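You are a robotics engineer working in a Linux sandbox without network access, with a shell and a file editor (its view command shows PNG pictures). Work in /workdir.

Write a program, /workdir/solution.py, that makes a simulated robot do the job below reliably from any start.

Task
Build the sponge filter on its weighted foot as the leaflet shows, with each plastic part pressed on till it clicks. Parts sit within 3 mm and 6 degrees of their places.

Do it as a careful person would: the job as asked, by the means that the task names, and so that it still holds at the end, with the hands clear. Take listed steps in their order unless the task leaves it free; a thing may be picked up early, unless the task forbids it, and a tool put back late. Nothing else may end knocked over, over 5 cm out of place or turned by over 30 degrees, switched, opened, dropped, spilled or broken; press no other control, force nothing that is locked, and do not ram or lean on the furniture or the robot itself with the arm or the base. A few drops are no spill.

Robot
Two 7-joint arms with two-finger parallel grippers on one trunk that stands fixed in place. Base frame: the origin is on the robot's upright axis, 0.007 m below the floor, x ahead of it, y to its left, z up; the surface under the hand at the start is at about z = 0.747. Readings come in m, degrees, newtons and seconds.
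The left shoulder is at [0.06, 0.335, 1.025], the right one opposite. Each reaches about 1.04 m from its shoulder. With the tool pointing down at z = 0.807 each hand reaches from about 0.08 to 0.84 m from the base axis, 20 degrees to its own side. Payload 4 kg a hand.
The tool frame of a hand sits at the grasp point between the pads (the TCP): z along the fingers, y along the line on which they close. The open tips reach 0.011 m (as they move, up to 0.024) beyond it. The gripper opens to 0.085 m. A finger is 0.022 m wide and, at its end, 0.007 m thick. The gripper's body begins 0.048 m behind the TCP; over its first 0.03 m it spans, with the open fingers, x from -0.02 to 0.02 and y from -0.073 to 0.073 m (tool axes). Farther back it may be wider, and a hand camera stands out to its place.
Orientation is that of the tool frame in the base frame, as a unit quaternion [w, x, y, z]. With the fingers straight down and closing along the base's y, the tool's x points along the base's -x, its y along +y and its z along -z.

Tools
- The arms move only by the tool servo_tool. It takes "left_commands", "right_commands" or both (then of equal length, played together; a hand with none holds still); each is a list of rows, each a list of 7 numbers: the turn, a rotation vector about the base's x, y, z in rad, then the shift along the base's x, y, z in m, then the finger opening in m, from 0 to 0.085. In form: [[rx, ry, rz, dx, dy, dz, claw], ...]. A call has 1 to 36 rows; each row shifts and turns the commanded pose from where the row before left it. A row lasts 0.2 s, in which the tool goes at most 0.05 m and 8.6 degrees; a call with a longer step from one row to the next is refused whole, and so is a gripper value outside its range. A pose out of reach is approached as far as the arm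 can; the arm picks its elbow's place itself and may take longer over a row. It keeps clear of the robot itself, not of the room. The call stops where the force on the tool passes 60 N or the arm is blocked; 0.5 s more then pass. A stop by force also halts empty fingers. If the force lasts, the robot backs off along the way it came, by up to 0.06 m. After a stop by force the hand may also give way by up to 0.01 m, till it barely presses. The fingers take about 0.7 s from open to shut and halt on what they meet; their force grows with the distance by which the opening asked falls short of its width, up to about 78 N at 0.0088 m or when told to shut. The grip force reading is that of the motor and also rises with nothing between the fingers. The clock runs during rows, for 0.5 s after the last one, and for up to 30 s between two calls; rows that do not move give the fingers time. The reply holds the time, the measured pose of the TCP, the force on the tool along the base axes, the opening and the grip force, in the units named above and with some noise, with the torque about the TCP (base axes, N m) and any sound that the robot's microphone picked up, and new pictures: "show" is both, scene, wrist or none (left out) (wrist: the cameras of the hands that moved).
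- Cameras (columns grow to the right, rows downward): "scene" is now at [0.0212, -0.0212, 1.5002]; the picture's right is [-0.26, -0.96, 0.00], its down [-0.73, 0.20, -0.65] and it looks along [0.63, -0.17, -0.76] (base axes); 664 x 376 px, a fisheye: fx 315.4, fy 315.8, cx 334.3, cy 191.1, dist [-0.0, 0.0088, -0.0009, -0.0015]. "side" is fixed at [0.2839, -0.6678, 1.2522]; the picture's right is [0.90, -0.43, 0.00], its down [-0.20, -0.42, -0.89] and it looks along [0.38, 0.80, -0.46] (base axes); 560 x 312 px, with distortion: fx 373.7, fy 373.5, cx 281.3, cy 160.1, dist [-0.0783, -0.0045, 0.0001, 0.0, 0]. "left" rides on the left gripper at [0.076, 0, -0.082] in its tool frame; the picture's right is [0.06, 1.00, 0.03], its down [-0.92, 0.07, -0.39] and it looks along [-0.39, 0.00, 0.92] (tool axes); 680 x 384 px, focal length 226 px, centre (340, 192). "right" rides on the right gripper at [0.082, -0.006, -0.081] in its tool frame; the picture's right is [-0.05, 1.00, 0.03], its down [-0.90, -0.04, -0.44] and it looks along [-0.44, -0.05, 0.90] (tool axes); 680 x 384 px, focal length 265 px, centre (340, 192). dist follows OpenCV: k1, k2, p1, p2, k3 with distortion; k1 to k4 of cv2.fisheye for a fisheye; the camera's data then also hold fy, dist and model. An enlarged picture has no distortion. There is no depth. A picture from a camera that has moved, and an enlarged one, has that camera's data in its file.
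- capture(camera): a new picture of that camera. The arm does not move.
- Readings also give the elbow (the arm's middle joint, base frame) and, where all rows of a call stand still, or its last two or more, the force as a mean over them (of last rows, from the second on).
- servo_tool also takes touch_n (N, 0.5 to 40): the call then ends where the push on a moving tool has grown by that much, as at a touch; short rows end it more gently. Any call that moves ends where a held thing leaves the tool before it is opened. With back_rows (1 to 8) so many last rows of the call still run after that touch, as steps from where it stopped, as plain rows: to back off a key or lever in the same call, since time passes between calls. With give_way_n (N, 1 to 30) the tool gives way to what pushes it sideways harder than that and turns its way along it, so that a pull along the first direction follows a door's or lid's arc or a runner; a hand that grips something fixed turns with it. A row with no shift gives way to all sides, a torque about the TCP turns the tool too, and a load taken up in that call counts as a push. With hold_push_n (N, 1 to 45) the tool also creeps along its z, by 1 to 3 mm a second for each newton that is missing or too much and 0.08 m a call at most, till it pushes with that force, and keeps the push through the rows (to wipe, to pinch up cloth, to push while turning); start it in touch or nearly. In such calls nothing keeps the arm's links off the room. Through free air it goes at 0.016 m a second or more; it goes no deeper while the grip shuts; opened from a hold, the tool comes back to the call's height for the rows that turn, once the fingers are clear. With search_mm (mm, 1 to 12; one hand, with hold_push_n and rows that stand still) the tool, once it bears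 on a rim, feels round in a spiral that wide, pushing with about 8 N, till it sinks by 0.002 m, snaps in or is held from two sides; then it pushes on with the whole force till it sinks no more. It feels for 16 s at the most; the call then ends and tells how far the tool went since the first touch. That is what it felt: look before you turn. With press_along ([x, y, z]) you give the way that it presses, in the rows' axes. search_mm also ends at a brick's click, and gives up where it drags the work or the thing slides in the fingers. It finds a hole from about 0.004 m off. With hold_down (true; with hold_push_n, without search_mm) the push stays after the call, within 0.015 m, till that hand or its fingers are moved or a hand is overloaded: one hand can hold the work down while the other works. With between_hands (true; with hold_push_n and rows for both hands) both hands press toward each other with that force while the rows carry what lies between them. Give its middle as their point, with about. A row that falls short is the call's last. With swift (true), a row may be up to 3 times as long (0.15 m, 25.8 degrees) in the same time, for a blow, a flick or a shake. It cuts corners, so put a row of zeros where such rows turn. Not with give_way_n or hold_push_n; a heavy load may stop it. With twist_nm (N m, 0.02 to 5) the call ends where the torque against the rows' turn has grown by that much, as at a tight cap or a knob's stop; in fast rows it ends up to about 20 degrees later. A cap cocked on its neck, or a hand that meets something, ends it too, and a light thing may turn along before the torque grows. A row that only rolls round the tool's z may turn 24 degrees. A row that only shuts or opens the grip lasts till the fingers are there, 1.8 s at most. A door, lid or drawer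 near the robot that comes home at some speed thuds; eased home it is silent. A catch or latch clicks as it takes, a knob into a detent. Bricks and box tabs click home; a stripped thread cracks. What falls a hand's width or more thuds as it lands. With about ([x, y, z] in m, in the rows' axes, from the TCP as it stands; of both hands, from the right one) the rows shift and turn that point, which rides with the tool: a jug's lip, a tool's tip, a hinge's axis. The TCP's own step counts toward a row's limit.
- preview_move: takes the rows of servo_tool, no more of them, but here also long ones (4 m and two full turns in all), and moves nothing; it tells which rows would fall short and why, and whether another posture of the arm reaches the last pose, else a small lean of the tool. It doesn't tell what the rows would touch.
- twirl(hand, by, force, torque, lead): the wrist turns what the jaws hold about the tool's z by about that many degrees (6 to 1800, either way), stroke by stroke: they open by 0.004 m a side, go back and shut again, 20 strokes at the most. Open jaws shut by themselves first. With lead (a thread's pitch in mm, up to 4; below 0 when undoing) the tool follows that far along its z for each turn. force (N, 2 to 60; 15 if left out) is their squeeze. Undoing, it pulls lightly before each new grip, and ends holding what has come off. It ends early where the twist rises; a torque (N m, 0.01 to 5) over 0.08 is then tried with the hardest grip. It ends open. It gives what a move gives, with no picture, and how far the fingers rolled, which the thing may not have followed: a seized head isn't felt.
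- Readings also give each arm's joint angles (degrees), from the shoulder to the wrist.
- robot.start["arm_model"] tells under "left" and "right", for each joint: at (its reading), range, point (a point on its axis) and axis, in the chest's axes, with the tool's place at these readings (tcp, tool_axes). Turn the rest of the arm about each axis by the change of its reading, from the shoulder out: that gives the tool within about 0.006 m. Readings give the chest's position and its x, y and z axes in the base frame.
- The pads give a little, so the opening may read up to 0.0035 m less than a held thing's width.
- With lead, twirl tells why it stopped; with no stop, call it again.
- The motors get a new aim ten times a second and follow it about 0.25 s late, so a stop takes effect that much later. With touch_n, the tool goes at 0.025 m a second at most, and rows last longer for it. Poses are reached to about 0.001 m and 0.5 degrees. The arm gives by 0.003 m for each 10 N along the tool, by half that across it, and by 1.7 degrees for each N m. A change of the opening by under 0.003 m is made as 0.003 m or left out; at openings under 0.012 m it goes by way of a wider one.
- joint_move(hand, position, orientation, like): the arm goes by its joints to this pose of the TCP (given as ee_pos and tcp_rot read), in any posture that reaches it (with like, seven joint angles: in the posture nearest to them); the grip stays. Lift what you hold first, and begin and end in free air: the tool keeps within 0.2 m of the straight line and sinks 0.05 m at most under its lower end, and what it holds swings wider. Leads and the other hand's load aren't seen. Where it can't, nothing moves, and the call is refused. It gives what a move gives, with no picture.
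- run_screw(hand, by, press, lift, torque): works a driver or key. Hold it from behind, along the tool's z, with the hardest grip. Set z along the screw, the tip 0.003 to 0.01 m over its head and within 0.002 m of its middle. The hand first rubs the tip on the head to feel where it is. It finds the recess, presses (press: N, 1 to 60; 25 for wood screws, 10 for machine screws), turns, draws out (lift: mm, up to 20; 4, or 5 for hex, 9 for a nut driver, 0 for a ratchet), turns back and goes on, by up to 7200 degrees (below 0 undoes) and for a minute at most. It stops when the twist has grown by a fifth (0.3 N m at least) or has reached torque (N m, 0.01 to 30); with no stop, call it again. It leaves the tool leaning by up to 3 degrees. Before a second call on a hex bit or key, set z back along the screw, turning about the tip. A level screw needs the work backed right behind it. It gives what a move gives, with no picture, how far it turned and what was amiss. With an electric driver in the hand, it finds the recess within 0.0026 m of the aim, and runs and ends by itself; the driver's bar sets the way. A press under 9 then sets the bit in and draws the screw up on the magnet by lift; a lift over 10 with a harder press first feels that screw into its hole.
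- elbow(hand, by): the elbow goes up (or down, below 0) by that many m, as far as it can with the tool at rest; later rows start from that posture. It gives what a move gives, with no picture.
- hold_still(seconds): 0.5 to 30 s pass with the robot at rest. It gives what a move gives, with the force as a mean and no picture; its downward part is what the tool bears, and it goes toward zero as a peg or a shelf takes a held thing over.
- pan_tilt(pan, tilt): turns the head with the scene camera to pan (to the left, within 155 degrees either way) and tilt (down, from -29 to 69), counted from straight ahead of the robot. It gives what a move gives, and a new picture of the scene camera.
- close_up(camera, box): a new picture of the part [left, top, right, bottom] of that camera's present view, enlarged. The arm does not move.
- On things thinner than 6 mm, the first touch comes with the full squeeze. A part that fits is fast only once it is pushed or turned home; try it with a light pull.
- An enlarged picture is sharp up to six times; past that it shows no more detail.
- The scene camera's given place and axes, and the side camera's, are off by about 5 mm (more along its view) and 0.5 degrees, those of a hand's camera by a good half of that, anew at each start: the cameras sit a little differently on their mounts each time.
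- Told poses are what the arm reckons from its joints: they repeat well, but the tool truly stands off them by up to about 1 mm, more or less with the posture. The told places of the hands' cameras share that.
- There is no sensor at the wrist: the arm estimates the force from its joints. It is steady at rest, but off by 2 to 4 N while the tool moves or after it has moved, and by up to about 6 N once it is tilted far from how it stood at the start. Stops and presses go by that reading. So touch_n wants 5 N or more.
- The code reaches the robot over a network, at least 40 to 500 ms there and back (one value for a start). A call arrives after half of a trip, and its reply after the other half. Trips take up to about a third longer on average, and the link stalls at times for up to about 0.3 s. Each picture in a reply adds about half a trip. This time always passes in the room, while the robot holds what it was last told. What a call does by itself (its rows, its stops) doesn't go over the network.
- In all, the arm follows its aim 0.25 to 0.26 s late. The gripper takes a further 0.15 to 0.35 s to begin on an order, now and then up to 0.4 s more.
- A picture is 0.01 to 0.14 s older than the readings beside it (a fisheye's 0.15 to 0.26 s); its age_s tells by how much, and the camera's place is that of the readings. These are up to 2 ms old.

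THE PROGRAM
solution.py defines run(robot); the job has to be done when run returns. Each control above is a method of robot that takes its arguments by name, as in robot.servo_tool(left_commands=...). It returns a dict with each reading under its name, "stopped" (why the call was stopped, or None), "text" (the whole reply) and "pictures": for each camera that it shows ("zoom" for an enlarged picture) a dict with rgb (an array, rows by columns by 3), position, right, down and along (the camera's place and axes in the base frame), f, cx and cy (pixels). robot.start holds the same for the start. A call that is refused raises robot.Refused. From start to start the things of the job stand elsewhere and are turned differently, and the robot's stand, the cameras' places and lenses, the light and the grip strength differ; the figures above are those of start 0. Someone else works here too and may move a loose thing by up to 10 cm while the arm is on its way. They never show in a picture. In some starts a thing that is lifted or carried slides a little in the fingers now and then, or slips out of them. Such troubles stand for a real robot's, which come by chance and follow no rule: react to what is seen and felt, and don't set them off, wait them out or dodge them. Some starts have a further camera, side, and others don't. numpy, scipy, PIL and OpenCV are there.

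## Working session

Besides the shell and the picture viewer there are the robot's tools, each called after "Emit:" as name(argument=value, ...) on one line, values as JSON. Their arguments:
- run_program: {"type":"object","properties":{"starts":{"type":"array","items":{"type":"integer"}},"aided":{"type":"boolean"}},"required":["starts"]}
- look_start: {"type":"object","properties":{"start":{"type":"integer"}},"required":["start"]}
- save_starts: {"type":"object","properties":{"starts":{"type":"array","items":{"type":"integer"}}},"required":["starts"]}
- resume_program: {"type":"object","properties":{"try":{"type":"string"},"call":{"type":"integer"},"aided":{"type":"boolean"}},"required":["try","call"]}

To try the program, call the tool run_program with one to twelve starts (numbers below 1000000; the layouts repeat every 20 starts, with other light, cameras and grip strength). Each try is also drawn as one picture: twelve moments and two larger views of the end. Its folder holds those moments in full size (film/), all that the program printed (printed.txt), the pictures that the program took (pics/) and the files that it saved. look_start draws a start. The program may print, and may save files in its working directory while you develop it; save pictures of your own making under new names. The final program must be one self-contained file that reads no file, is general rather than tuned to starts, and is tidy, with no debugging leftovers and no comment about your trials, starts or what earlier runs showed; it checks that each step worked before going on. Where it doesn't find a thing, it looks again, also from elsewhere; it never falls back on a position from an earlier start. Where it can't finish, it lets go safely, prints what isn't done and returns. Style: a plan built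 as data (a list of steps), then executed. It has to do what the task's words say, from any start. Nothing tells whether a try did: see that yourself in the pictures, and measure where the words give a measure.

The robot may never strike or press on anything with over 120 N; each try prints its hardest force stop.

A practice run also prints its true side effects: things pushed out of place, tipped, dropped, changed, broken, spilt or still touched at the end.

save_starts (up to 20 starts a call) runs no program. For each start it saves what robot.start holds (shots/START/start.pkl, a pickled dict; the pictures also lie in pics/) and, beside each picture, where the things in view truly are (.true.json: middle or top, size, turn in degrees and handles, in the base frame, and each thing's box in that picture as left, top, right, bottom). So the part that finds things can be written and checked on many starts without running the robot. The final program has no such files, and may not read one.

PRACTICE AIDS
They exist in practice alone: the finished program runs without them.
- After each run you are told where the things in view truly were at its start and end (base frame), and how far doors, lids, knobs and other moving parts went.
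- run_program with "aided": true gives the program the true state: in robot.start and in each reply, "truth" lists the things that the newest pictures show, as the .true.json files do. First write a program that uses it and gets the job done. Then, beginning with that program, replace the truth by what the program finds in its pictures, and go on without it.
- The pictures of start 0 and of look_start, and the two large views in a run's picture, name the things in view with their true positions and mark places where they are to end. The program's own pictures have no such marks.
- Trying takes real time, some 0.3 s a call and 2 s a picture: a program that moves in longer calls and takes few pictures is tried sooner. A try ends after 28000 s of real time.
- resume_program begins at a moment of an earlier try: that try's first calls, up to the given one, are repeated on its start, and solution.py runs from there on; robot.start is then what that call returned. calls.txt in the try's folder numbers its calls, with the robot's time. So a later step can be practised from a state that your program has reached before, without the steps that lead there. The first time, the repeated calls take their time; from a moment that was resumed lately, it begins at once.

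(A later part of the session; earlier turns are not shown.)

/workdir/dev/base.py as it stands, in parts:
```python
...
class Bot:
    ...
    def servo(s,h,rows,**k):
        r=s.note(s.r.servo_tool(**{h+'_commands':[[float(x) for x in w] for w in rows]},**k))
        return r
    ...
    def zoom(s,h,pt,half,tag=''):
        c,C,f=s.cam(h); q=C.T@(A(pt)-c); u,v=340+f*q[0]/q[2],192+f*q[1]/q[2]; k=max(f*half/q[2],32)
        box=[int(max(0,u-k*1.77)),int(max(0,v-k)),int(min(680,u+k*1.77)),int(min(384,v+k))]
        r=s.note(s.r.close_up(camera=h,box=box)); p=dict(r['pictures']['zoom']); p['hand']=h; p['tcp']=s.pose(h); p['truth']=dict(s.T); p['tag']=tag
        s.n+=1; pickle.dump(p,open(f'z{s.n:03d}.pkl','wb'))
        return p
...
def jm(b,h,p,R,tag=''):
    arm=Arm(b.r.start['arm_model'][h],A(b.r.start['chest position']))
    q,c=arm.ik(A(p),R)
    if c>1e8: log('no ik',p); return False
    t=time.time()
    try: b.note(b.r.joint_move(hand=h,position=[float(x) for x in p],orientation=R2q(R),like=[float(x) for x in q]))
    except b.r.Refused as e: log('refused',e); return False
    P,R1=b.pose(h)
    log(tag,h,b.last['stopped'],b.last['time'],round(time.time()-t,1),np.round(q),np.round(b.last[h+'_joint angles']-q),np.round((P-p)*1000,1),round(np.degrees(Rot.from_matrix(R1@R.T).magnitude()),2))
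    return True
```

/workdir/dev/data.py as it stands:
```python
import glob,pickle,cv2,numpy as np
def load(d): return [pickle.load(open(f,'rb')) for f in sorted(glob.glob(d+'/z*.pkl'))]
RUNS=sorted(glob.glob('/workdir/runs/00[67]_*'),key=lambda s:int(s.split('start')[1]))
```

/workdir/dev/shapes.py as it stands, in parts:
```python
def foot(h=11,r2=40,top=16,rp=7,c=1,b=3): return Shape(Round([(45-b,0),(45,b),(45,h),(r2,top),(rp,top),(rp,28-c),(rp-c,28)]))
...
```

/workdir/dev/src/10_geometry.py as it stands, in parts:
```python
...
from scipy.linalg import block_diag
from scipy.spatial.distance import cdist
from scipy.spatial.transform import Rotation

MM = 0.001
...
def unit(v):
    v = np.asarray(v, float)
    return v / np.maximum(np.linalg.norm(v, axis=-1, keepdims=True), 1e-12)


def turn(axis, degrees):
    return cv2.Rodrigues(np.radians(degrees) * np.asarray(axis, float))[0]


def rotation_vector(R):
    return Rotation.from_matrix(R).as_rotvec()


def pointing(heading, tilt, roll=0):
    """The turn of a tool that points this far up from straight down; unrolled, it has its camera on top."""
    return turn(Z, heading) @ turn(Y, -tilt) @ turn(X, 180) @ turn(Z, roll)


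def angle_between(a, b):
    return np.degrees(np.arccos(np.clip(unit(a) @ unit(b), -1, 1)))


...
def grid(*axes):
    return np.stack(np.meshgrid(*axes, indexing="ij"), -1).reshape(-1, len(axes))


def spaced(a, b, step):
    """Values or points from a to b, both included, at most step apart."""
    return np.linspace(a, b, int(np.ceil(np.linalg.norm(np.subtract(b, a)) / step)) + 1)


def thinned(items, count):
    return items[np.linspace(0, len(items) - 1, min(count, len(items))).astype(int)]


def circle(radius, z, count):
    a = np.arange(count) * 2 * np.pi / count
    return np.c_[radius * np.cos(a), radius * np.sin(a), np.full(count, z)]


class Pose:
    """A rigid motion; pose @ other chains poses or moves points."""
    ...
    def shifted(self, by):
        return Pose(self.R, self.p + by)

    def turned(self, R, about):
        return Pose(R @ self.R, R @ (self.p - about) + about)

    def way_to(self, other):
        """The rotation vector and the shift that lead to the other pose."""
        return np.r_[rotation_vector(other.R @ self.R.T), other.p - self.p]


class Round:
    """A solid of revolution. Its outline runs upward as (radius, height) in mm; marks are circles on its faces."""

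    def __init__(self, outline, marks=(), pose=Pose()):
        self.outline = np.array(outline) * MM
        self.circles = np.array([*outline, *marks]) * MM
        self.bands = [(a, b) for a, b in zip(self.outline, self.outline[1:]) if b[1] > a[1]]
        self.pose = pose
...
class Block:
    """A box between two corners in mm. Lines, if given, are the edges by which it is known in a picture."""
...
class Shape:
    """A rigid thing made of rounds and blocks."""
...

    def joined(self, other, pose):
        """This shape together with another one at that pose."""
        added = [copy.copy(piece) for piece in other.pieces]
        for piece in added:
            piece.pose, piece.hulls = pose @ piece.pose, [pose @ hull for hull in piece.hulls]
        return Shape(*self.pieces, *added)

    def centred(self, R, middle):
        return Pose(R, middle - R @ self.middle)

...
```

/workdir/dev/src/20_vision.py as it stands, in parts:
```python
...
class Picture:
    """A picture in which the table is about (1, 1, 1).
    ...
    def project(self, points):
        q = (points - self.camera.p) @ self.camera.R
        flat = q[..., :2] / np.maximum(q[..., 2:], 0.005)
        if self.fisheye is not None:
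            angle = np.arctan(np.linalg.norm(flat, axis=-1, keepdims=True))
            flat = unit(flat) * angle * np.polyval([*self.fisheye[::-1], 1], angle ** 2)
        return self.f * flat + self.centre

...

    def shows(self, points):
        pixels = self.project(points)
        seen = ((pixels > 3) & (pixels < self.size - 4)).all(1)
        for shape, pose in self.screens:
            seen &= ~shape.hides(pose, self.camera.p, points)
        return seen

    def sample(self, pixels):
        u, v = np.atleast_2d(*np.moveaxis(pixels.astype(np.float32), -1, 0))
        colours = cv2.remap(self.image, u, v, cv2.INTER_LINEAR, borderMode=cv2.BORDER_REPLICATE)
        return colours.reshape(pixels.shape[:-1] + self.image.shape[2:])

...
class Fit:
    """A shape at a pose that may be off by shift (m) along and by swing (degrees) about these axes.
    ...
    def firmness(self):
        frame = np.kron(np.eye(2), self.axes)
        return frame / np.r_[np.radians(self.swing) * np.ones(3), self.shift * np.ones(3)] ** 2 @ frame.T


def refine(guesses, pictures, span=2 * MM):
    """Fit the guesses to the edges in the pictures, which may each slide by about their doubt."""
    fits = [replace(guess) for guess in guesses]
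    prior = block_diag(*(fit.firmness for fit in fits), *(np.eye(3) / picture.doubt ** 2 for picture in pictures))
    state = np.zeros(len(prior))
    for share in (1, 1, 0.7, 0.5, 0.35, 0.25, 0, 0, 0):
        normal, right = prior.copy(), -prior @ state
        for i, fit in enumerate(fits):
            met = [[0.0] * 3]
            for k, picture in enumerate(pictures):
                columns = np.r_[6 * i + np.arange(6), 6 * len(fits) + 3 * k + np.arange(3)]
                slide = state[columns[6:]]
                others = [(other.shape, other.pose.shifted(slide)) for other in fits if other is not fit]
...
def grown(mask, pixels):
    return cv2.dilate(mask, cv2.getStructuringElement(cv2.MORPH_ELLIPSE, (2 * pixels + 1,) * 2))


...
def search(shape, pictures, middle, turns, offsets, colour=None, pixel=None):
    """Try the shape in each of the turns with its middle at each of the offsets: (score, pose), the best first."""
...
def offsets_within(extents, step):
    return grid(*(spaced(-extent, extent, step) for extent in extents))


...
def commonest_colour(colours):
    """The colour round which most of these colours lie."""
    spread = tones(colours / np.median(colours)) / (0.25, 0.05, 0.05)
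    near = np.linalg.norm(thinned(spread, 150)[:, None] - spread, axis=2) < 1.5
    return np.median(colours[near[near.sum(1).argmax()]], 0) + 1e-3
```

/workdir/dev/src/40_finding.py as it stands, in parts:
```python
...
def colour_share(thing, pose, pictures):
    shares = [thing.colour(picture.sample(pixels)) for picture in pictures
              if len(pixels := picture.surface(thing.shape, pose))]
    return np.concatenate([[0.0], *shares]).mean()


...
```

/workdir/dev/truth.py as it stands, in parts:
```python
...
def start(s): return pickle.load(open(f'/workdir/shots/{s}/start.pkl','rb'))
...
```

View /workdir/v/a.png

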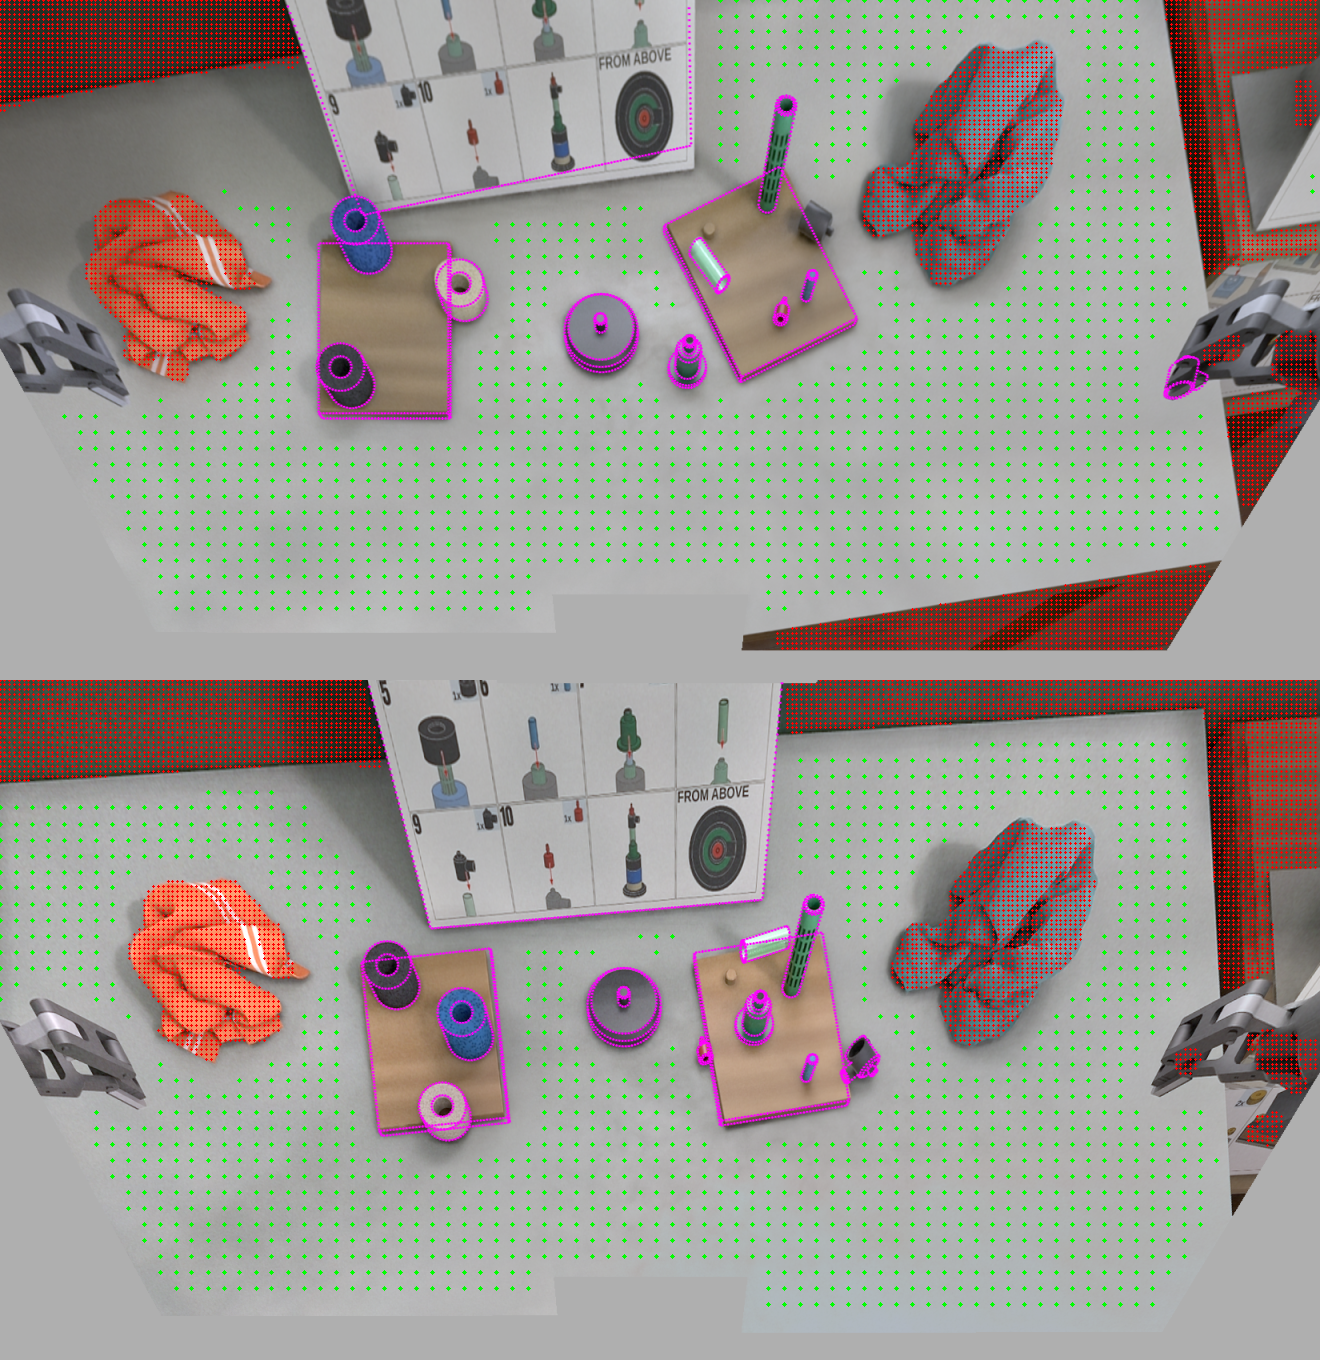

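```bash
cd /workdir; cat runs/00[89]*/log.txt runs/010*/log.txt | grep -oE "(the held[a-z ]*|touch[a-z ]*|force[a-z ]*|blocked[a-z ]*|refused.*|out of reach[a-z ]*)" | sort | uniq -c; ls runs | tr '\n' ' '; python3 - <<'E'
import pickle
s=pickle.load(open('shots/0/start.pkl','rb'))
print({k:(v if k not in('pictures','arm_model','text') else '...') for k,v in s.items()})
print({k:(v if k!='rgb' else v.shape) for k,v in s['pictures']['scene'].items()})
print(s['arm_model']['left'])
E
cat dev/e2.py | head -90
```

```text
      2 blocked
     24 force
     16 force on the tool changed by as much as was asked
     12 the held thing left the tool
      6 touch
      1 touch  
      9 touch stopped in row 
002_start0 003_start0 005_start1 005_start4 006_start0 006_start4 007_start1 007_start11 007_start12 007_start14 007_start16 007_start18 007_start19 007_start2 007_start3 007_start5 007_start7 007_start8 008_start3 009_start0 009_start2 009_start3 009_start7 010_start0 010_start2 {'stopped': None, 'text': '...', 'time': 0.0, 'left_ee_pos': [0.5249, 0.1403, 1.0225], 'left_tcp_rot': [0.0, 0.0, 1.0, 0.0], 'left_contact_force': [-0.2, -0.1, -0.3], 'left_wrist_torque': [0.05, -0.04, 0.0], 'left_finger_gap': 0.0853, 'left_gripper_force': 0.1, 'left_joint angles': [2.0, 31.8, -35.3, 73.6, 18.0, 80.0, 143.8], 'left_elbow': [0.2791, 0.329, 1.3842], 'right_ee_pos': [0.5001, -0.2132, 1.0329], 'right_tcp_rot': [0.001, 0.001, 1.0, 0.0], 'right_contact_force': [0.0, 0.0, 0.0], 'right_wrist_torque': [0.0, 0.0, 0.0], 'right_finger_gap': 0.0853, 'right_gripper_force': 0.1, 'right_joint angles': [-21.1, 32.7, -61.2, 81.7, 28.5, 82.1, 140.0], 'right_elbow': [0.264, -0.4179, 1.3819], 'chest position': [0.0001, -0.0001, 1.025], 'chest axes': [[1.0, -0.0002, 0.0], [0.0002, 1.0, 0.0], [0.0, 0.0, 1.0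]], 'head pan, tilt': [-15.3, 49.2], 'pictures': '...', 'arm_model': '...'}
{'position': array([ 0.0212, -0.0212,  1.5002]), 'right': array([-0.2644, -0.9644,  0.    ]), 'down': array([-0.7305,  0.2003, -0.6529]), 'along': array([ 0.6296, -0.1726, -0.7575]), 'f': 315.4, 'cx': 334.3, 'cy': 191.1, 'fy': 315.8, 'dist': array([-0.    ,  0.0088, -0.0009, -0.0015]), 'model': 'fisheye', 'age_s': 0.206, 'rgb': (376, 664, 3)}
{'at': [2.0, 31.78, -35.3, 73.65, 18.0, 80.02, 143.76], 'range': [[-175.0, 175.0], [-126.0, 126.0], [-175.0, 175.0], [2.0, 145.0], [-175.0, 175.0], [-117.0, 117.0], [-175.0, 175.0]], 'point': [[0.06, 0.33, -0.1284], [0.0602, 0.3354, 0.0], [0.1711, 0.3379, 0.1788], [0.2786, 0.3289, 0.3596], [0.4408, 0.2024, 0.3255], [0.5248, 0.1406, 0.3071], [0.5247, 0.1404, 0.1397]], 'axis': [[0.0, 0.0, -1.0], [0.0348, 0.9994, 0.0], [0.5263, -0.0183, 0.8501], [0.5193, 0.7986, -0.3043], [0.7942, -0.5825, -0.1731], [0.5914, 0.8064, 0.0], [0.0001, -0.0001, -1.0]], 'slides': [False, False, False, False, False, False, False], 'tcp': [0.5247, 0.1404, -0.0024], 'tool_axes': [[-1.0, 0.0002, -0.0001], [0.0002, 1.0, -0.0001], [0.0001, -0.0001, -1.0]]}
def tr(b,n):
    t=b.T[n]; return n[:6],np.round((A(t['centre'])-b.T['weighted filter foot']['centre'])*1000+Z*(14-t['size'][2]*500)).tolist(),t['tilt']
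def rd(b,h,tag):
    r=b.last; log(tag,(r['stopped'] or '')[:150],r['time'],r[h+'_ee_pos'],r[h+'_contact_force'],r[h+'_finger_gap'],r[h+'_gripper_force'],{k:v for k,v in r.items() if not k.startswith(('left','right','chest','head','stops')) and k not in('text','pictures','truth','time','stopped')} or '', [l for l in r['text'].split('\n') if not l.startswith(('left','right','chest','head','stop','time','heard','picture'))] or '')
def run(robot):
    b=Bot(robot)
    for h,s in(('left',1),('right',-1)): jm(b,h,[0.5,0.44*s,1.05],orient(0,50))
    b.note(robot.pan_tilt(pan=0,tilt=47))
    F='weighted filter foot'; V={.640:0,.699:1,.682:2}.get(b.T[F]['centre'][0],3); log('V',V)
    T0=dict(b.T)
    for n,h,tilt,gz,w,H,seat,top in(('slotted core','right',70,.085,.0216,.1,.016,.028),('ceramic ring','left',55,.024,.057,.02,.016,.116),('coarse sponge','left',55,.026,.057,.036,.036,.116),('fine sponge','left',55,.024,.057,.028,.072,.116),('air stone','right',50,.036,.012,.03,.086,.116),('sponge cap','right',60,.030,.03,.042,.1,.116)):
        s=1 if h=='left' else -1
        if n not in b.T:
            jm(b,h,[0.55,-0.15,0.97],orient(10,50)); b.note(robot.capture(camera=h))
        c=A(b.T[n]['centre']); d=c-SH[h]; hd=np.degrees(np.arctan2(d[1],d[0])); R=orient(hd,tilt)
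        g=c+Z*(gz-H/2)-unit([d[0],d[1],0])*0.006
        if not jm(b,h,g+Z*.1,R): return
        b.move(h,g+Z*.05,R,grip=min(.085,w+.03)); b.note(robot.capture(camera=h))
        c=A(b.T[n]['centre']); g=c+Z*(gz-H/2)-unit([d[0],d[1],0])*0.006
        log('==',n,'moved',[k for k in T0 if np.linalg.norm(A(T0[k]['centre'])-b.T[k]['centre'])>.004 and np.linalg.norm((A(b.T[k]['centre'])-b.T[F]['centre'])[:2])>.01])
        b.move(h,g+Z*.05,R); b.move(h,g,R,step=.01)
        b.grip[h]=0.0 if w>.02 else .012-.009
        if 'sponge' in n[4:]: b.grip[h]=(.055,.054,.053,.052)[V]
        if 'ceramic' in n: b.grip[h]=.054
        b.servo(h,[[0]*6+[b.grip[h]]]*2); rd(b,h,'grip')
        b.move(h,[g[0],g[1],0.88+gz],R,show='wrist'); rd(b,h,'up')
        P,R=b.pose(h); off=R.T@(A(b.T[n]['centre'])-P)
        if np.linalg.norm(off)>.06: log('LOST',b.T[n]); continue
        f=A(b.T[F]['centre'])-Z*.014; d=f-SH[h]; R=orient(np.degrees(np.arctan2(d[1],d[0])),tilt)
        p=f+Z*(top+H/2+.004)-R@off
        b.move(h,[p[0],p[1],0.88+gz],R); rd(b,h,'carried'); b.move(h,p+Z*.006,R,step=.02,show='wrist'); log(tr(b,n))
        P,_=b.pose(h); off=R.T@(A(b.T[n]['centre'])-P); p=f+Z*(top+H/2+.004)-R@off
        if np.linalg.norm(off)>.06: log('LOST',b.T[n]); continue
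        b.move(h,p,R,show='wrist'); log(tr(b,n)); rd(b,h,'above')
        b.zoom(h,f+Z*top,.05)
        b.move(h,p-Z*(.004+top-seat+.004),R,step=.005,touch_n=5); rd(b,h,'touch'); b.note(robot.capture(camera=h)); log(tr(b,n))
        if n in('slotted core','sponge cap'):
            k=[dict(search_mm=2),{},dict(search_mm=2),dict(give_way_n=3)][V]
            try: b.servo(h,[[0]*6+[b.grip[h]]]*(2 if 'search_mm' in k else 15),hold_push_n=(45,45,20,45)[V],press_along=[0,0,-1],**k); rd(b,h,'press')
            except robot.Refused as e: log('refused',e)
            b.note(robot.capture(camera=h)); log(tr(b,n),b.T[F]['centre'],b.T[F]['tilt'])
            b.servo(h,[[0]*6+[b.grip[h]]]*2); rd(b,h,'zero')
        b.grip[h]=min(.085,w+.02); b.servo(h,[[0]*6+[b.grip[h]]]*2); rd(b,h,'open')
        P,R=b.pose(h); b.move(h,P+Z*.12,step=.02,show='wrist'); log(tr(b,n))
        if n in('slotted core','fine sponge'): jm(b,h,[0.5,0.44*s,1.05],orient(0,50))
```

```bash
cd /workdir; cat runs/010*/log.txt | tail -28 | cut -c1-170; python3 - <<'E'
import sys; sys.path.insert(0,'dev')
from data import *
D=load(RUNS[0]); T=D[-1]['truth']
for k in ('outlet spout','weighted filter foot','lift tube','air inlet','sponge filter leaflet'): print(T[k])
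print(list(T))
print([(p['tag'],p['rgb'].shape) for p in D][:12])
E
```

```text
(array([ 0.6596, -0.0799,  0.9998]), array([[-4.38093981e-03, -5.00262936e-01,  8.65862461e-01],
       [-9.99990002e-01,  2.96728192e-03, -3.34519046e-03],
       [-8.95783220e-04, -8.65868460e-01, -5.00270934e-01]]))
 left None 32.7 3.5 [-27.  -2.   0. 131. -78.  21.  95.] [-0.  0.  1. -0.  0.  1.  1.] [-0.4 -0.1  0. ] 0.26
 right None 38.5 4.7 [ 20.  70.  -9. 140.  21. -93.  20.] [-1.  1. -0.  0.  1. -0.  1.] [-0.2 -0.   0.3] 0.31
70 0 [ 0.2  0.2 -2.3] [ 0.1  -1.17  0.17] [0.0, 3.9, 3.3] [ 0.29 -0.27  0.06] None
70 1 [ 0.4  0.4 -2.1] [ 0.35 -1.98  0.15] [-1.8, 4.5, 12.9] [ 0.05 -0.03 -0.03] None
70 2 [ 0.5  0.5 -1.9] [ 0.3  -2.48 -0.08] [-2.3, 1.2, 20.1] [ 0.23  0.15 -0.03] None
70 3 [ 0.9  0.9 -1.4] [ 0.54 -3.48  0.26] [-2.0, 1.1, 28.8] [0.33 0.25 0.06] None
70 4 [ 1.1  1.1 -1.2] [ 0.55 -3.99  0.13] [-3.1, 2.3, 38.4] [ 0.14  0.33 -0.02] None
70 5 [ 1.2  1.3 -1.1] [ 0.49 -4.69 -0.17] [-3.5, 1.8, 45.8] [ 0.2   0.56 -0.06] None
back [0.  0.  0.2] [-1.1, 3.5, 0.6]
 right None 56.0 2.9 [ 28.  44.  -7. 133.  13. -41.   6.] [-2.  0. -1.  0.  0. -0.  1.] [-0.3  0.6  0. ] 0.06
45 0 [0.3 0.4 0.1] [ 0.07 -0.69 -0.09] [-0.2, 3.5, 6.3] [-0.01 -0.26 -0.17] None
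45 1 [0.4 0.7 0.3] [-0.04 -1.46 -0.26] [0.8, 4.8, 10.7] [ 0.07 -0.24 -0.17] None
45 2 [0.6 0.9 0.3] [ 0.2  -2.   -0.22] [1.1, 5.5, 15.4] [ 0.16 -0.08 -0.2 ] None
45 3 [0.7 1.1 0.4] [ 0.01 -2.5  -0.19] [1.3, 6.6, 23.0] [ 0.   -0.06 -0.22] None
45 4 [0.7 1.7 0.4] [-0.16 -3.34 -0.5 ] [2.9, 7.0, 27.1] [ 0.11  0.05 -0.26] None
45 5 [0.8 1.8 0.4] [-0.04 -3.71 -0.67] [1.4, 8.1, 34.3] [-0.08 -0.18 -0.1 ] None
back [-0.3 -0.2  0.2] [0.6, 1.8, -0.1]
 right None 73.3 2.7 [ 32.  38.  -8. 112.   3.  11.   9.] [-1.  0. -0.  1.  1. -1. -0.] [-0.2  0.6  0.3] 0.2
20 0 [ 0.   0.2 -0.1] [-0.32 -0.41 -0.01] [0.1, 1.4, 2.4] [ 0.22 -0.38 -0.28] None
20 1 [ 0.1  0.1 -0.1] [-0.12 -0.32  0.03] [-0.2, 0.7, 6.3] [ 0.25 -0.27 -0.28] None
20 2 [ 0.3  0.4 -0.2] [-0.19 -0.99  0.06] [-1.3, 2.3, 10.8] [-0.01 -0.24 -0.27] None
20 3 [ 0.3  0.4 -0.2] [-0.25 -1.14  0.05] [-0.8, 4.0, 13.3] [ 0.02 -0.33 -0.28] None
20 4 [ 0.3  0.5 -0.2] [-0.18 -1.25 -0.04] [-0.2, 3.9, 16.1] [ 0.02 -0.38 -0.29] None
20 5 [ 0.4  0.9 -0.4] [-0.36 -1.97 -0.03] [-0.4, 5.0, 21.1] [-0.12 -0.54 -0.29] None
back [-0.2 -0.1  0. ] [-0.6, 1.5, 2.0]
{'name': 'outlet spout', 'centre': [0.627, -0.271, 0.761], 'size': [0.042, 0.027, 0.04], 'yaw': -5.0, 'tilt': 130, 'foot_top_z': [0.732, 0.79]}
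{'name': 'weighted filter foot', 'centre': [0.699, 0.025, 0.761], 'size': [0.09, 0.09, 0.028], 'yaw': 95.0, 'tilt': 0, 'foot_top_z': [0.747, 0.775]}
{'name': 'lift tube', 'centre': [0.764, -0.148, 0.766], 'size': [0.02, 0.02, 0.056], 'yaw': -17.0, 'tilt': 90, 'foot_top_z': [0.756, 0.776]}
{'name': 'air inlet', 'centre': [0.645, -0.073, 0.755], 'size': [0.016, 0.016, 0.026], 'yaw': -80.0, 'tilt': 90, 'foot_top_z': [0.746, 0.764]}
{'name': 'sponge filter leaflet', 'centre': [0.916, 0.068, 0.88], 'size': [0.42, 0.193, 0.265], 'yaw': -86.0, 'tilt': 0, 'foot_top_z': [0.747, 1.013]}
['weighted filter foot', 'ceramic ring', 'coarse sponge', 'fine sponge', 'air stone', 'slotted core', 'sponge cap', 'lift tube', 'outlet spout', 'air inlet', 'sponge board', 'tube board', 'teal t-shirt', 'sponge filter leaflet', 'orange towel']
[('full', (384, 680, 3)), ('finger', (384, 680, 3)), ('finger', (384, 680, 3)), ('full', (384, 680, 3)), ('finger', (384, 680, 3)), ('finger', (384, 680, 3)), ('scene', (376, 664, 3)), ('tile', (664, 664, 3)), ('tile', (664, 664, 3)), ('tile', (664, 664, 3)), ('leaflet', (664, 664, 3)), ('weighted filter foot', (384, 680, 3))]
```

```bash
cd /workdir; python3 - <<'E'
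import re
s=open('dev/src/10_geometry.py').read()
s=s.replace("from scipy.spatial.distance import cdist\n","from scipy.spatial import KDTree\n")
s=s.replace('''        return np.r_[rotation_vector(other.R @ self.R.T), other.p - self.p]
''','''        return np.r_[rotation_vector(other.R @ self.R.T), other.p - self.p]

    def halfway_to(self, other):
        way = self.way_to(other) / 2
        return Pose(cv2.Rodrigues(way[:3])[0] @ self.R, self.p + way[3:])

    def tilted_to(self, tilt):
        """Its turn, changed by the least that sets its z at this angle from the vertical."""
        return turn(unit(np.cross(Z, self.z)), tilt - angle_between(Z, self.z)) @ self.R
''')
open('dev/src/10_geometry.py','w').write(s)
s=open('dev/src/20_vision.py').read()
s=s.replace('''    prior = block_diag(*(fit.firmness for fit in fits), *(np.eye(3) / picture.doubt ** 2 for picture in pictures))
''','''    prior = block_diag(*(fit.firmness for fit in fits), *(picture.firmness(fits[0].middle) for picture in pictures))
''')
s=s.replace('''    def shows(self, points):
''','''    def firmness(self, point):
        """The inverse covariance of the camera's place, which is least sure along the view of this point."""
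        ray = unit(point - self.camera.p)
        return (np.eye(3) - 0.9 * np.outer(ray, ray)) / self.doubt ** 2

    def shows(self, points):
''')
open('dev/src/20_vision.py','w').write(s)
E
cat > dev/src/50_scene.py <<'E'
# ---------------------------------------------------------------- what is known of the table

ROUGH_TABLE_HEIGHT = 0.74


class Setback(Exception):
    """Something did not go as meant, and has to be taken up anew from what is seen."""


class Relief:
    """The heights of what stands on the table, on a grid of 1 mm. Rough points are given a wide berth."""

    CORNER, ROWS, COLUMNS = np.array([0.2, -1.0, 0]), 1000, 2000

    def __init__(self, level, exact, rough):
        berth = cv2.dilate(self.layer(level, rough + 6 * MM * Z), np.ones((21, 21), np.uint8))
        heights = np.maximum(self.layer(level, exact), berth)
        self.widened = cache(lambda margin: grown(heights, margin) if margin < 10 else
                             cv2.dilate(heights, np.ones((2 * margin + 1,) * 2, np.uint8)))

    def cells(self, points):
        return np.int32(np.round(points[:, :2] / MM) @ (self.COLUMNS, 1))

    def layer(self, level, points):
        heights = np.full(self.ROWS * self.COLUMNS, level, np.float32)
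        np.maximum.at(heights, self.cells(points - self.CORNER).clip(0, len(heights) - 1), np.float32(points[:, 2]))
        return heights.reshape(self.ROWS, self.COLUMNS)

    def clearance(self, points, places, margin):
        """For the points moved to each of the places, their least height over all within the margin (mm) of them."""
        places = np.atleast_2d(places)
        under = self.widened(margin).take(self.cells(places - self.CORNER)[:, None] + self.cells(points), mode="clip")
        return (np.float32(points[:, 2]) - under).min(1) + places[:, 2]


class Scene:
    """Built are the parts of the filter so far, each with its pose on the foot."""

    def __init__(self):
        self.level = ROUGH_TABLE_HEIGHT
        self.bare = grid(spaced(0.4, 0.8, 0.02), spaced(-0.4, 0.4, 0.02), [self.level])
        self.clutter = np.empty((0, 3))
        self.foot = self.leaflet = None
        self.built = {FOOT: Pose()}
        self.sighted, self.measured, self.pegs = {}, {}, {}

    def filter_shape(self, without=None):
        pieces = [(part.shape, pose) for part, pose in self.built.items() if part is not without]
        return Shape(*(piece for shape, pose in pieces for piece in shape.pieces_at(pose)))

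    def screens(self):
        return [(shape, pose) for shape, pose in ((self.filter_shape(), self.foot), (LEAFLET, self.leaflet)) if pose]

    def relief(self, without=None):
        exact = [(thing.shape, pose) for thing, pose in self.measured.items() if thing is not without]
        exact += [(PEGS, pose) for poses in self.pegs.values() for pose in poses] + [(self.filter_shape(), self.foot)]
        rough = [(thing.shape, seen[0].pose) for thing, seen in self.sighted.items()
                 if seen and thing is not without and thing not in self.measured] + [(LEAFLET, self.leaflet)]
        exact, rough = ([pose @ shape.skin for shape, pose in things if pose] for things in (exact, rough))
        return Relief(self.level, np.vstack([np.empty((0, 3)), *exact]), np.vstack([self.clutter, *rough]))

    def forget(self, thing):
        self.sighted.pop(thing, None)
        self.measured.pop(thing, None)

    def follow_filter(self, picture):
        """Find the filter again, in case it has been moved. Tells whether the picture shows it."""
        shape, hits = self.filter_shape(), []
        for reach in (0, 0.12):
            for offset in offsets_within((reach, reach, 0), 0.04):
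                middle = self.foot @ shape.middle + offset
                if picture.shows(middle[None])[0]:
                    hits += search(shape, [picture], middle, [self.foot.R], offsets_within((0.022, 0.022, 0), MM),
                                   pixel=1.5 * MM)
            fits = [refine([Fit(shape, pose, **ON_THE_LEVEL)], [picture], 3 * MM)[0]
                    for _, pose in sorted(hits, key=first, reverse=True)[:4]]
            best = max(fits, key=attrgetter("support"), default=None)
            if best and best.support > SURE:
                self.foot = Pose(self.foot.R, best.pose.p)
                return True
        return False
E
cat > dev/src/60_robot.py <<'E'
# ---------------------------------------------------------------- the robot

WIDE_OPEN = 0.085
JOINT_STIFFNESS = np.array([560, 560, 2500, 2500, 450, 450, 450])


class Link:
    """Passes calls on to the robot, keeps its latest readings and counts the clicks that it hears."""

    def __init__(self, robot):
        self.robot, self.readings, self.clicks = robot, dict(robot.start), 0

    def call(self, name, **arguments):
        try:
            reply = getattr(self.robot, name)(**{key: np.asarray(value).tolist() for key, value in arguments.items()})
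        except self.robot.Refused as refusal:
            raise Setback(f"{name} was refused: {refusal}") from None
        self.readings.update(reply)
        self.clicks += any(sound in str(reply.get("heard")) for sound in ("snap", "click"))
        return reply


def camera_pose(shot):
    return Pose(Rotation.from_matrix(np.c_[shot["right"], shot["down"], shot["along"]]).as_matrix(), shot["position"])


class View:
    """What a camera sees from where it stands: its whole picture, and close-ups that match it in colour."""

    def __init__(self, link, camera, correction, bare, **traits):
        self.link, self.camera, self.correction, self.traits = link, camera, correction, traits
        self.whole = whole = self.picture(link.call("capture", camera=camera)["pictures"][camera])
        table = whole.project(bare[whole.shows(bare)])
        whole.image /= commonest_colour(whole.sample(table if len(table) > 20 else self.spread(whole)))

    @staticmethod
    def spread(picture):
        return grid(*(np.arange(10, side - 10, 12) for side in picture.size))

    def picture(self, shot):
        return Picture(np.float32(shot["rgb"]) / 150, self.correction @ camera_pose(shot), shot["f"],
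                       np.array([shot["cx"], shot["cy"]]) - 0.5,
                       fisheye=shot["dist"] if shot.get("model") == "fisheye" else None, **self.traits)

    def close_up(self, points):
        """An enlarged picture that takes in these points."""
        whole = self.whole
        pixels = whole.project(points).clip(0, whole.size)
        middle, half = (pixels.max(0) + pixels.min(0)) / 2, np.maximum(np.ptp(pixels, axis=0) / 2, 32)
        if whole.fisheye is None:
            half = (half / whole.size).max() * whole.size
        middle = middle.clip(half, whole.size - half)
        box = np.round(np.r_[middle - half, middle + half]).astype(int)
        picture = self.picture(self.link.call("close_up", camera=self.camera, box=box)["pictures"]["zoom"])
        pixels = self.spread(picture)
        same = whole.sample(whole.project(picture.camera.p + picture.ray(pixels)))
        picture.image *= np.median((same + 1e-3) / (picture.sample(pixels) + 1e-3), 0)
        return picture

    def around(self, point, radius):
        return self.close_up(point + circle(radius, 0, 8) @ self.whole.camera.R.T)


class Arm:
    """The kinematics of an arm with a ball shoulder, an elbow and a ball wrist."""

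    SWIVELS = np.arange(-60, 61, 5.0)

    def __init__(self, model, chest):
        self.axes, self.points, self.at = (np.array(model[key]) for key in ("axis", "point", "at"))
        self.chest, self.tool = chest, Pose(np.transpose(model["tool_axes"]), model["tcp"])
        self.low, self.high = np.transpose(model["range"])
        points, axes, stretched = self.stance(np.zeros(7))
        self.signs, self.shoulder, self.flange = np.round(axes.sum(1)), points[1], np.round(stretched.R)
        self.upper_arm, self.forearm, self.hand = np.diff([*points[1::2, 2], stretched.p[2]])

    def stance(self, joints):
        """A point and the axis of each joint, and the tool's pose."""
        link, points, axes = self.chest, [], []
        for axis, point, angle in zip(unit(self.axes), self.points, joints - self.at):
            points.append(link @ point)
            axes.append(link.R @ axis)
            link = link @ Pose().turned(turn(axis, angle), point)
        return np.array(points), np.array(axes), link @ self.tool

    def jacobian(self, joints):
        points, axes, tool = self.stance(joints)
        return np.c_[axes, np.cross(axes, tool.p - points)].T

    def give(self, joints, lever):
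        """How far the aim has to lead the tool for each newton that it presses down at this offset from the TCP."""
        jacobian = self.jacobian(joints)
        return jacobian / JOINT_STIFFNESS @ jacobian.T @ np.r_[np.cross(lever, -Z), -Z]

    def rough_posture(self, pose, near=None):
        """The strain and the joint angles of the easiest posture for this pose; out of reach the strain is infinite."""
        wrist = pose.p - self.hand * pose.z
        span, line = np.linalg.norm(wrist - self.shoulder), unit(wrist - self.shoulder)
        upper, fore = self.upper_arm, self.forearm
        if not 0.265 < span < upper + fore - 0.012 or (wrist[0] < 0.25 and abs(wrist[1]) < 0.3):
            return np.inf, None
        rise = np.arccos((upper ** 2 + span ** 2 - fore ** 2) / (2 * upper * span))
        bend = np.arccos((span ** 2 - upper ** 2 - fore ** 2) / (2 * upper * fore))
        aside, swivels = unit(np.cross(Z, line)), np.radians(self.SWIVELS)[:, None]
        out = np.cross(line, aside) * np.cos(swivels) + aside * np.sin(swivels)
        along, hinge = line * np.cos(rise) + out * np.sin(rise), np.cross(out, line)
        shoulders = np.stack([np.cross(hinge, along), hinge, along], 2)
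        wrists = np.swapaxes(shoulders @ turn(Y, np.degrees(bend)), 1, 2) @ pose.R @ self.flange.T

        def ball(R, sign):
            return np.c_[np.arctan2(sign * R[:, 1, 2], sign * R[:, 0, 2]), sign * np.arccos(R[:, 2, 2].clip(-1, 1)),
                         np.arctan2(sign * R[:, 2, 1], -sign * R[:, 2, 0])]

        joints = self.signs * np.degrees(np.vstack([np.c_[ball(shoulders, a), 0 * swivels + bend, ball(wrists, b)]
                                                    for a in (1, -1) for b in (1, -1)]))
        leeway = np.minimum(joints - self.low, self.high - joints)
        strain = ((np.tile(self.SWIVELS, 4) / 40) ** 2 + ((joints[:, :6:2] / 120) ** 2).sum(1)
                  + ((25 - leeway).clip(0) ** 2).sum(1) / 150 + (1 - abs(joints[:, 5]) / 20).clip(0) ** 2)
        if near is not None:
            strain += (((joints - near) / 170) ** 2).sum(1)
        strain[leeway.min(1) < 6] = np.inf
        return strain.min(), joints[strain.argmin()]

    def strain(self, *poses):
        return max(self.rough_posture(pose)[0] for pose in poses)

    def posture(self, pose, near=None):
        """Joint angles that reach the pose exactly, or None."""
        strain, joints = self.rough_posture(pose, near)
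        if strain == np.inf:
            return None
        for _ in range(3):
            miss = self.stance(joints)[2].way_to(pose)
            joints = joints + np.degrees(np.linalg.lstsq(self.jacobian(joints), miss, rcond=0.01)[0])
        return joints


def finger_reach(opening):
    """How far the finger tips stand beyond the TCP."""
    return np.sqrt(0.05715 ** 2 - (opening / 2 - 0.0051) ** 2) - 0.03204


@cache
def gripper(gap):
    """The shapes of the fingers, of the rest of the hand and of the whole hand at this opening in mm."""
    half, tip = gap / 2, finger_reach(gap * MM) / MM

    def pairs(*boxes):
        return [Block((-x, side * (half + inner), tip - back), (x, side * (half + outer), tip - front))
                for x, inner, outer, back, front in boxes for side in (-1, 1)]

    fingers = pairs((11, 0, 7, 37.5, 0), (8, 7, 10, 20, 4), (8, 7, 14, 39, 18))
    wide = max(half + 31, 62)
    body = pairs((19.5, 1, 15, 52, 39), (13.5, 3, 31, 57, 39)) + [
        Block((low, -y, back), (high, y, front)) for low, high, y, back, front in (
            (-20, 20, wide, -95, tip - 55), (-38, 38, 43, -160, -70), (-46, 46, 46, -310, -150), (-53, -38, 18, -125, -88),
            (68, 95, 20, -105, -78), (38, 68, 15, -115, -95), (46, 95, 45, -170, -150))]
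    return Shape(*fingers, grain=4 * MM), Shape(*body, grain=12 * MM), Shape(*fingers, *body, grain=25 * MM)


def open_pads():
    """The pads of the wide open gripper, with the edges that its own camera sees."""
    blocks = []
    for side in (-1, 1):
        face, seam, back = side * np.array([42.65, 44.2, 49.25])
        lines = [((x, y, -26.5), (x, y, 4)) for x, y in ((11, face), (11, seam), (11, back), (-11, face))]
        lines += [((11, face, -26.5), (11, back, -26.5)), ((11, face, -26.5), (-11, face, -26.5)),
                  ((4, face, 11), (-4, face, 11))]
        blocks.append(Block((-11, face, -26.5), (11, back, 11), lines))
    return Shape(*blocks)


@dataclass
class Load:
    """A part in the fingers: its pose in the tool's frame, its width there, and the tool's pose when it was taken."""

    part: Thing
    pose: Pose
    width: float
    source: Pose


class Hand:
    def __init__(self, link, scene, side):
        self.link, self.scene, self.side = link, scene, side
        self.outward = 1 if side == "left" else -1
        start = link.readings
        self.arm = Arm(start["arm_model"][side], Pose(np.transpose(start["chest axes"]), start["chest position"]))
        self.mount = self.pose.inverse @ camera_pose(start["pictures"][side])
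        self.rest = Pose(pointing(20 * self.outward, 20), (0.36, 0.44 * self.outward, 1.05))
        self.camera_error, self.opening = Pose(), WIDE_OPEN
        self.load = self.other = None

    def reading(self, name):
        return np.array(self.link.readings[f"{self.side}_{name}"])

    @property
    def pose(self):
        return Pose(Rotation.from_quat(np.roll(self.reading("tcp_rot"), -1)).as_matrix(), self.reading("ee_pos"))

    @property
    def joints(self):
        return self.reading("joint angles")

    @property
    def shape(self):
        return gripper(round(self.reading("finger_gap") / MM))[2]

    # seeing

    def view(self, doubt):
        correction = self.pose @ self.camera_error.inverse @ self.pose.inverse
        screens = tuple((hand.shape, hand.pose) for hand in (self, self.other))
        return View(self.link, self.side, correction, self.scene.bare, screens=screens, doubt=doubt)

    def calibrate(self):
        """Find how the camera truly sits, from how it sees the open pads."""
        self.travel(Pose(pointing(0, 55), (0.52, 0.3 * self.outward, 1.08)))
        pads, tool, view = open_pads(), self.pose, self.view(0.01 * MM)
        pictures = [replace(view.around(tool @ (0.004, y, -0.008), 0.02), screens=()) for y in (-0.046, 0.046)]
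        middle = tool @ pads.middle
        ray = unit(middle - view.whole.camera.p)
        offsets = offsets_within((0.011, 0.011), 0.4 * MM) @ [tool.y, unit(np.cross(ray, tool.y))]
        hits = [search(pads, pictures, middle + depth * ray, [tool.R], offsets, pixel=0.4 * MM)[0]
                for depth in spaced(-0.021, 0.021, 1.5 * MM)]

        def best(poses, span):
            fits = [refine([Fit(pads, pose, 5 * MM, 1)], pictures, span)[0] for pose in poses]
            return max(fits, key=attrgetter("support")).pose

        rough = best([pose for _, pose in sorted(hits, key=first)[-5:]], 1.5 * MM)
        self.camera_error = tool.inverse @ best([rough.shifted(k * MM * rough.z) for k in range(-4, 5)], 0.7 * MM)

    def look_at(self, point, heading, dip, unlike=None, keep_off=()):
        """Bring the camera to see the point about along this heading and dip, and not from near the eye unlike."""
        relief, others = self.scene.relief(), KDTree(np.vstack([self.other.cloud(self.other.joints), *keep_off]))
        stations = []
        for swing, steeper, farther in grid(np.arange(-70, 71, 10), np.arange(-10, 31, 10), (0, 0.03, 0.06, 0.1, 0.16)):
            R = pointing(heading + swing, 110 - dip - steeper)
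            eye = point - R @ unit(self.mount.z - 0.08 * self.mount.y) * (0.22 + farther)
            pose = Pose(R, eye - R @ self.mount.p)
            if unlike is None or angle_between(eye - point, unlike - point) > 28:
                cost = (swing / 20) ** 2 + (steeper / 15) ** 2 + (farther / 0.07) ** 2 + 0.5 * self.arm.strain(pose)
                stations.append((cost, pose))
        for cost, pose in sorted(stations, key=first):
            if cost < np.inf and self.room(self.arm.posture(pose, self.joints), relief, others) > 0:
                return self.travel(pose)
        raise Setback("there is no room to look from")

    def check_load(self):
        """Make sure by the fingers and the camera that the part is still held."""
        load = self.load
        felt = self.reading("finger_gap") > load.width - (0.015 if load.part.soft else 4 * MM)
        if not felt or colour_share(load.part, self.pose @ load.pose, [self.view(MM).whole]) < 0.2:
            self.load = None
            raise Setback(f"the {load.part.name} is not in the fingers")

    # going through free air

    def points(self):
        """Points of the hand and of its load, in the tool's frame."""
        load = [self.load.pose @ thinned(self.load.part.shape.skin, 151)] if self.load else []
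        return np.vstack([self.shape.skin, *load])

    def cloud(self, joints):
        """Points of the arm, the hand and its load in this posture."""
        pivots, _, tool = self.arm.stance(joints)
        bones = np.vstack([spaced(pivots[k], pivots[k + 2], 0.05) for k in (1, 3)])
        return np.vstack([tool @ self.points(), *(bones + 0.05 * out for out in (X, Y, Z, -X, -Y, -Z))])

    def room(self, joints, relief, others):
        """What is left, beyond a safe distance, to the things on the table and to the other arm."""
        cloud = self.cloud(joints)
        apart = others.query(cloud, distance_upper_bound=0.05)[0].min()
        return min(relief.clearance(cloud, 0 * Z, 18)[0] - 0.012, apart - 0.035)

    def raised(self, pose):
        """The pose lifted into free air."""
        clearance = self.scene.relief().clearance(self.points() @ pose.R.T, pose.p, 22)[0]
        return pose.shifted(max(0.03, 0.02 - clearance) * Z)

    def routes(self, goal):
        start = self.pose
        yield [goal]
        for rise, back in grid((0, 0.05, 0.1, 0.17, 0.25), (0, 0.08)):
            top = max(start.p[2], goal.p[2]) + rise
            up, over = (end.shifted((top - end.p[2]) * Z - back * X) for end in (start, goal))
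            middle = up.halfway_to(over)
            for stations in ([middle], [up], [over], [up, over], [up, middle, over]):
                yield [*stations, goal]
        yield [self.rest, goal]

    def postures_along(self, route, relief, others):
        """The posture at each station of the route, or None if the way isn't clear."""
        postures = [self.joints]
        for pose in route:
            postures.append(self.arm.posture(pose, postures[-1]))
            if postures[-1] is None:
                return None
        least = min(0, *(self.room(postures[end], relief, others) for end in (0, -1))) - 2 * MM
        for a, b in zip(postures, postures[1:]):
            way = spaced(a, b, 3)
            track = np.array([self.arm.stance(joints)[2].p for joints in way])
            bulge = KDTree(spaced(track[0], track[-1], 0.02)).query(track)[0].max()
            sag = track[[0, -1], 2].min() - track[:, 2].min()
            if bulge > 0.17 or sag > 0.04 or any(self.room(joints, relief, others) < least for joints in way):
                return None
        return postures[1:]

    def travel(self, goal):
        """Go by the joints, over stations if the direct way isn't clear. The other hand makes way if need be."""
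        relief, others = self.scene.relief(), KDTree(self.other.cloud(self.other.joints))
        for route in self.routes(goal):
            if postures := self.postures_along(route, relief, others):
                for pose, joints in zip(route, postures):
                    self.swing(pose, joints)
                return
        if self.other.load or self.other.is_at(self.other.rest) or goal is self.rest:
            raise Setback(f"the {self.side} hand finds no clear way")
        self.other.park()
        self.travel(goal)

    def swing(self, pose, joints):
        quaternion = np.roll(Rotation.from_matrix(pose.R).as_quat(), 1)
        stopped = self.carry(lambda: self.link.call("joint_move", hand=self.side, position=pose.p,
                                                    orientation=quaternion, like=joints))
        if not self.is_at(pose):
            raise Setback(f"the {self.side} arm fell short: {stopped}")

    def carry(self, move):
        """Make the move; where it stops for a load that seems lost but is still there, go on. Tells why it stopped."""
        for _ in range(12):
            stopped = move()["stopped"]
            if "left the tool" not in str(stopped):
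                break
            if self.load:
                self.check_load()
        return stopped

    def is_at(self, pose, within=5 * MM):
        return np.linalg.norm(self.pose.way_to(pose) * (0.05, 0.05, 0.05, 1, 1, 1)) < within

    def park(self):
        if not self.is_at(self.rest):
            self.travel(self.rest)
        if not self.load:
            self.grip(WIDE_OPEN)

    # short straight moves

    def servo(self, rows, **options):
        commands = {f"{self.side}_commands": [[*row, self.opening] for row in rows]}
        return self.link.call("servo_tool", **commands, **options)

    def grip(self, opening):
        if opening != self.opening:
            self.opening = opening
            self.servo(np.zeros((2, 6)))

    def glide(self, pose, stride=0.015, **options):
        def move():
            way = self.pose.way_to(pose)
            count = min(36, 1 + int(max(np.linalg.norm(way[:3]) / 0.09, np.linalg.norm(way[3:]) / stride)))
            return self.servo([way / count] * count, **options)

        return self.carry(move)

    def feel_down_to(self, pose):
        """Go down till the pose is reached or something is in the way. Tells whether it was reached."""
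        for _ in range(5):
            before = self.pose.p[2]
            if not self.glide(pose, 5 * MM, touch_n=8) or before - self.pose.p[2] < 2 * MM:
                break
        return self.is_at(pose, 3.5 * MM)

    def press(self, point, depth, force, clench=False):
        """Go straight down by this depth at most, bearing on the point, till a click or this force; then ease off.

        The arm is springy, so under load its aim is led on in such a way that the tool stays on its line.
        Tells how far the tool went.
        """
        start, clicks, tare = self.pose, self.link.clicks, self.reading("contact_force")[2]
        give = self.arm.give(self.joints, point - start.p)
        aim, gone, drift = np.zeros((3, 6))
        for _ in range(60):
            sunk, borne = -gone[5], max((aim[5] - gone[5]) / give[5], 0)
            felt = self.reading("contact_force")[2] - tare
            if self.link.clicks > clicks or sunk > depth - 0.3 * MM or max(felt, 0.6 * borne) > force:
                break
            if clench and borne > 7:
                self.grip(0)
            if borne > 3:
                wanted = give * (borne + 4) - drift
            else:
                stride = min(np.clip(min(sunk, depth - sunk) / 3, 2.5 * MM, 0.015), depth - sunk + 0.3 * MM)
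                wanted = np.r_[-drift[:5], give[5] * borne - stride]
            wanted[5] -= sunk
            stopped = self.servo([wanted - aim])["stopped"]
            gone = start.way_to(self.pose)
            aim = gone if stopped else wanted
            drift[:5] += 0.4 * gone[:5]
            if stopped and "left the tool" not in stopped:
                break
        self.servo([(gone - aim) / 3] * 3)
        return -gone[5]
E
python3 - <<'E'
s=open('/workdir/dev/src/10_geometry.py').read()
i=s.index('    def joined(self'); j=s.index('    def centred')
s=s[:i]+'''    def pieces_at(self, pose):
        pieces = [copy.copy(piece) for piece in self.pieces]
        for piece in pieces:
            piece.pose, piece.hulls = pose @ piece.pose, [pose @ hull for hull in piece.hulls]
        return pieces

'''+s[j:]
open('/workdir/dev/src/10_geometry.py','w').write(s)
E
```

```text
(no output)
```

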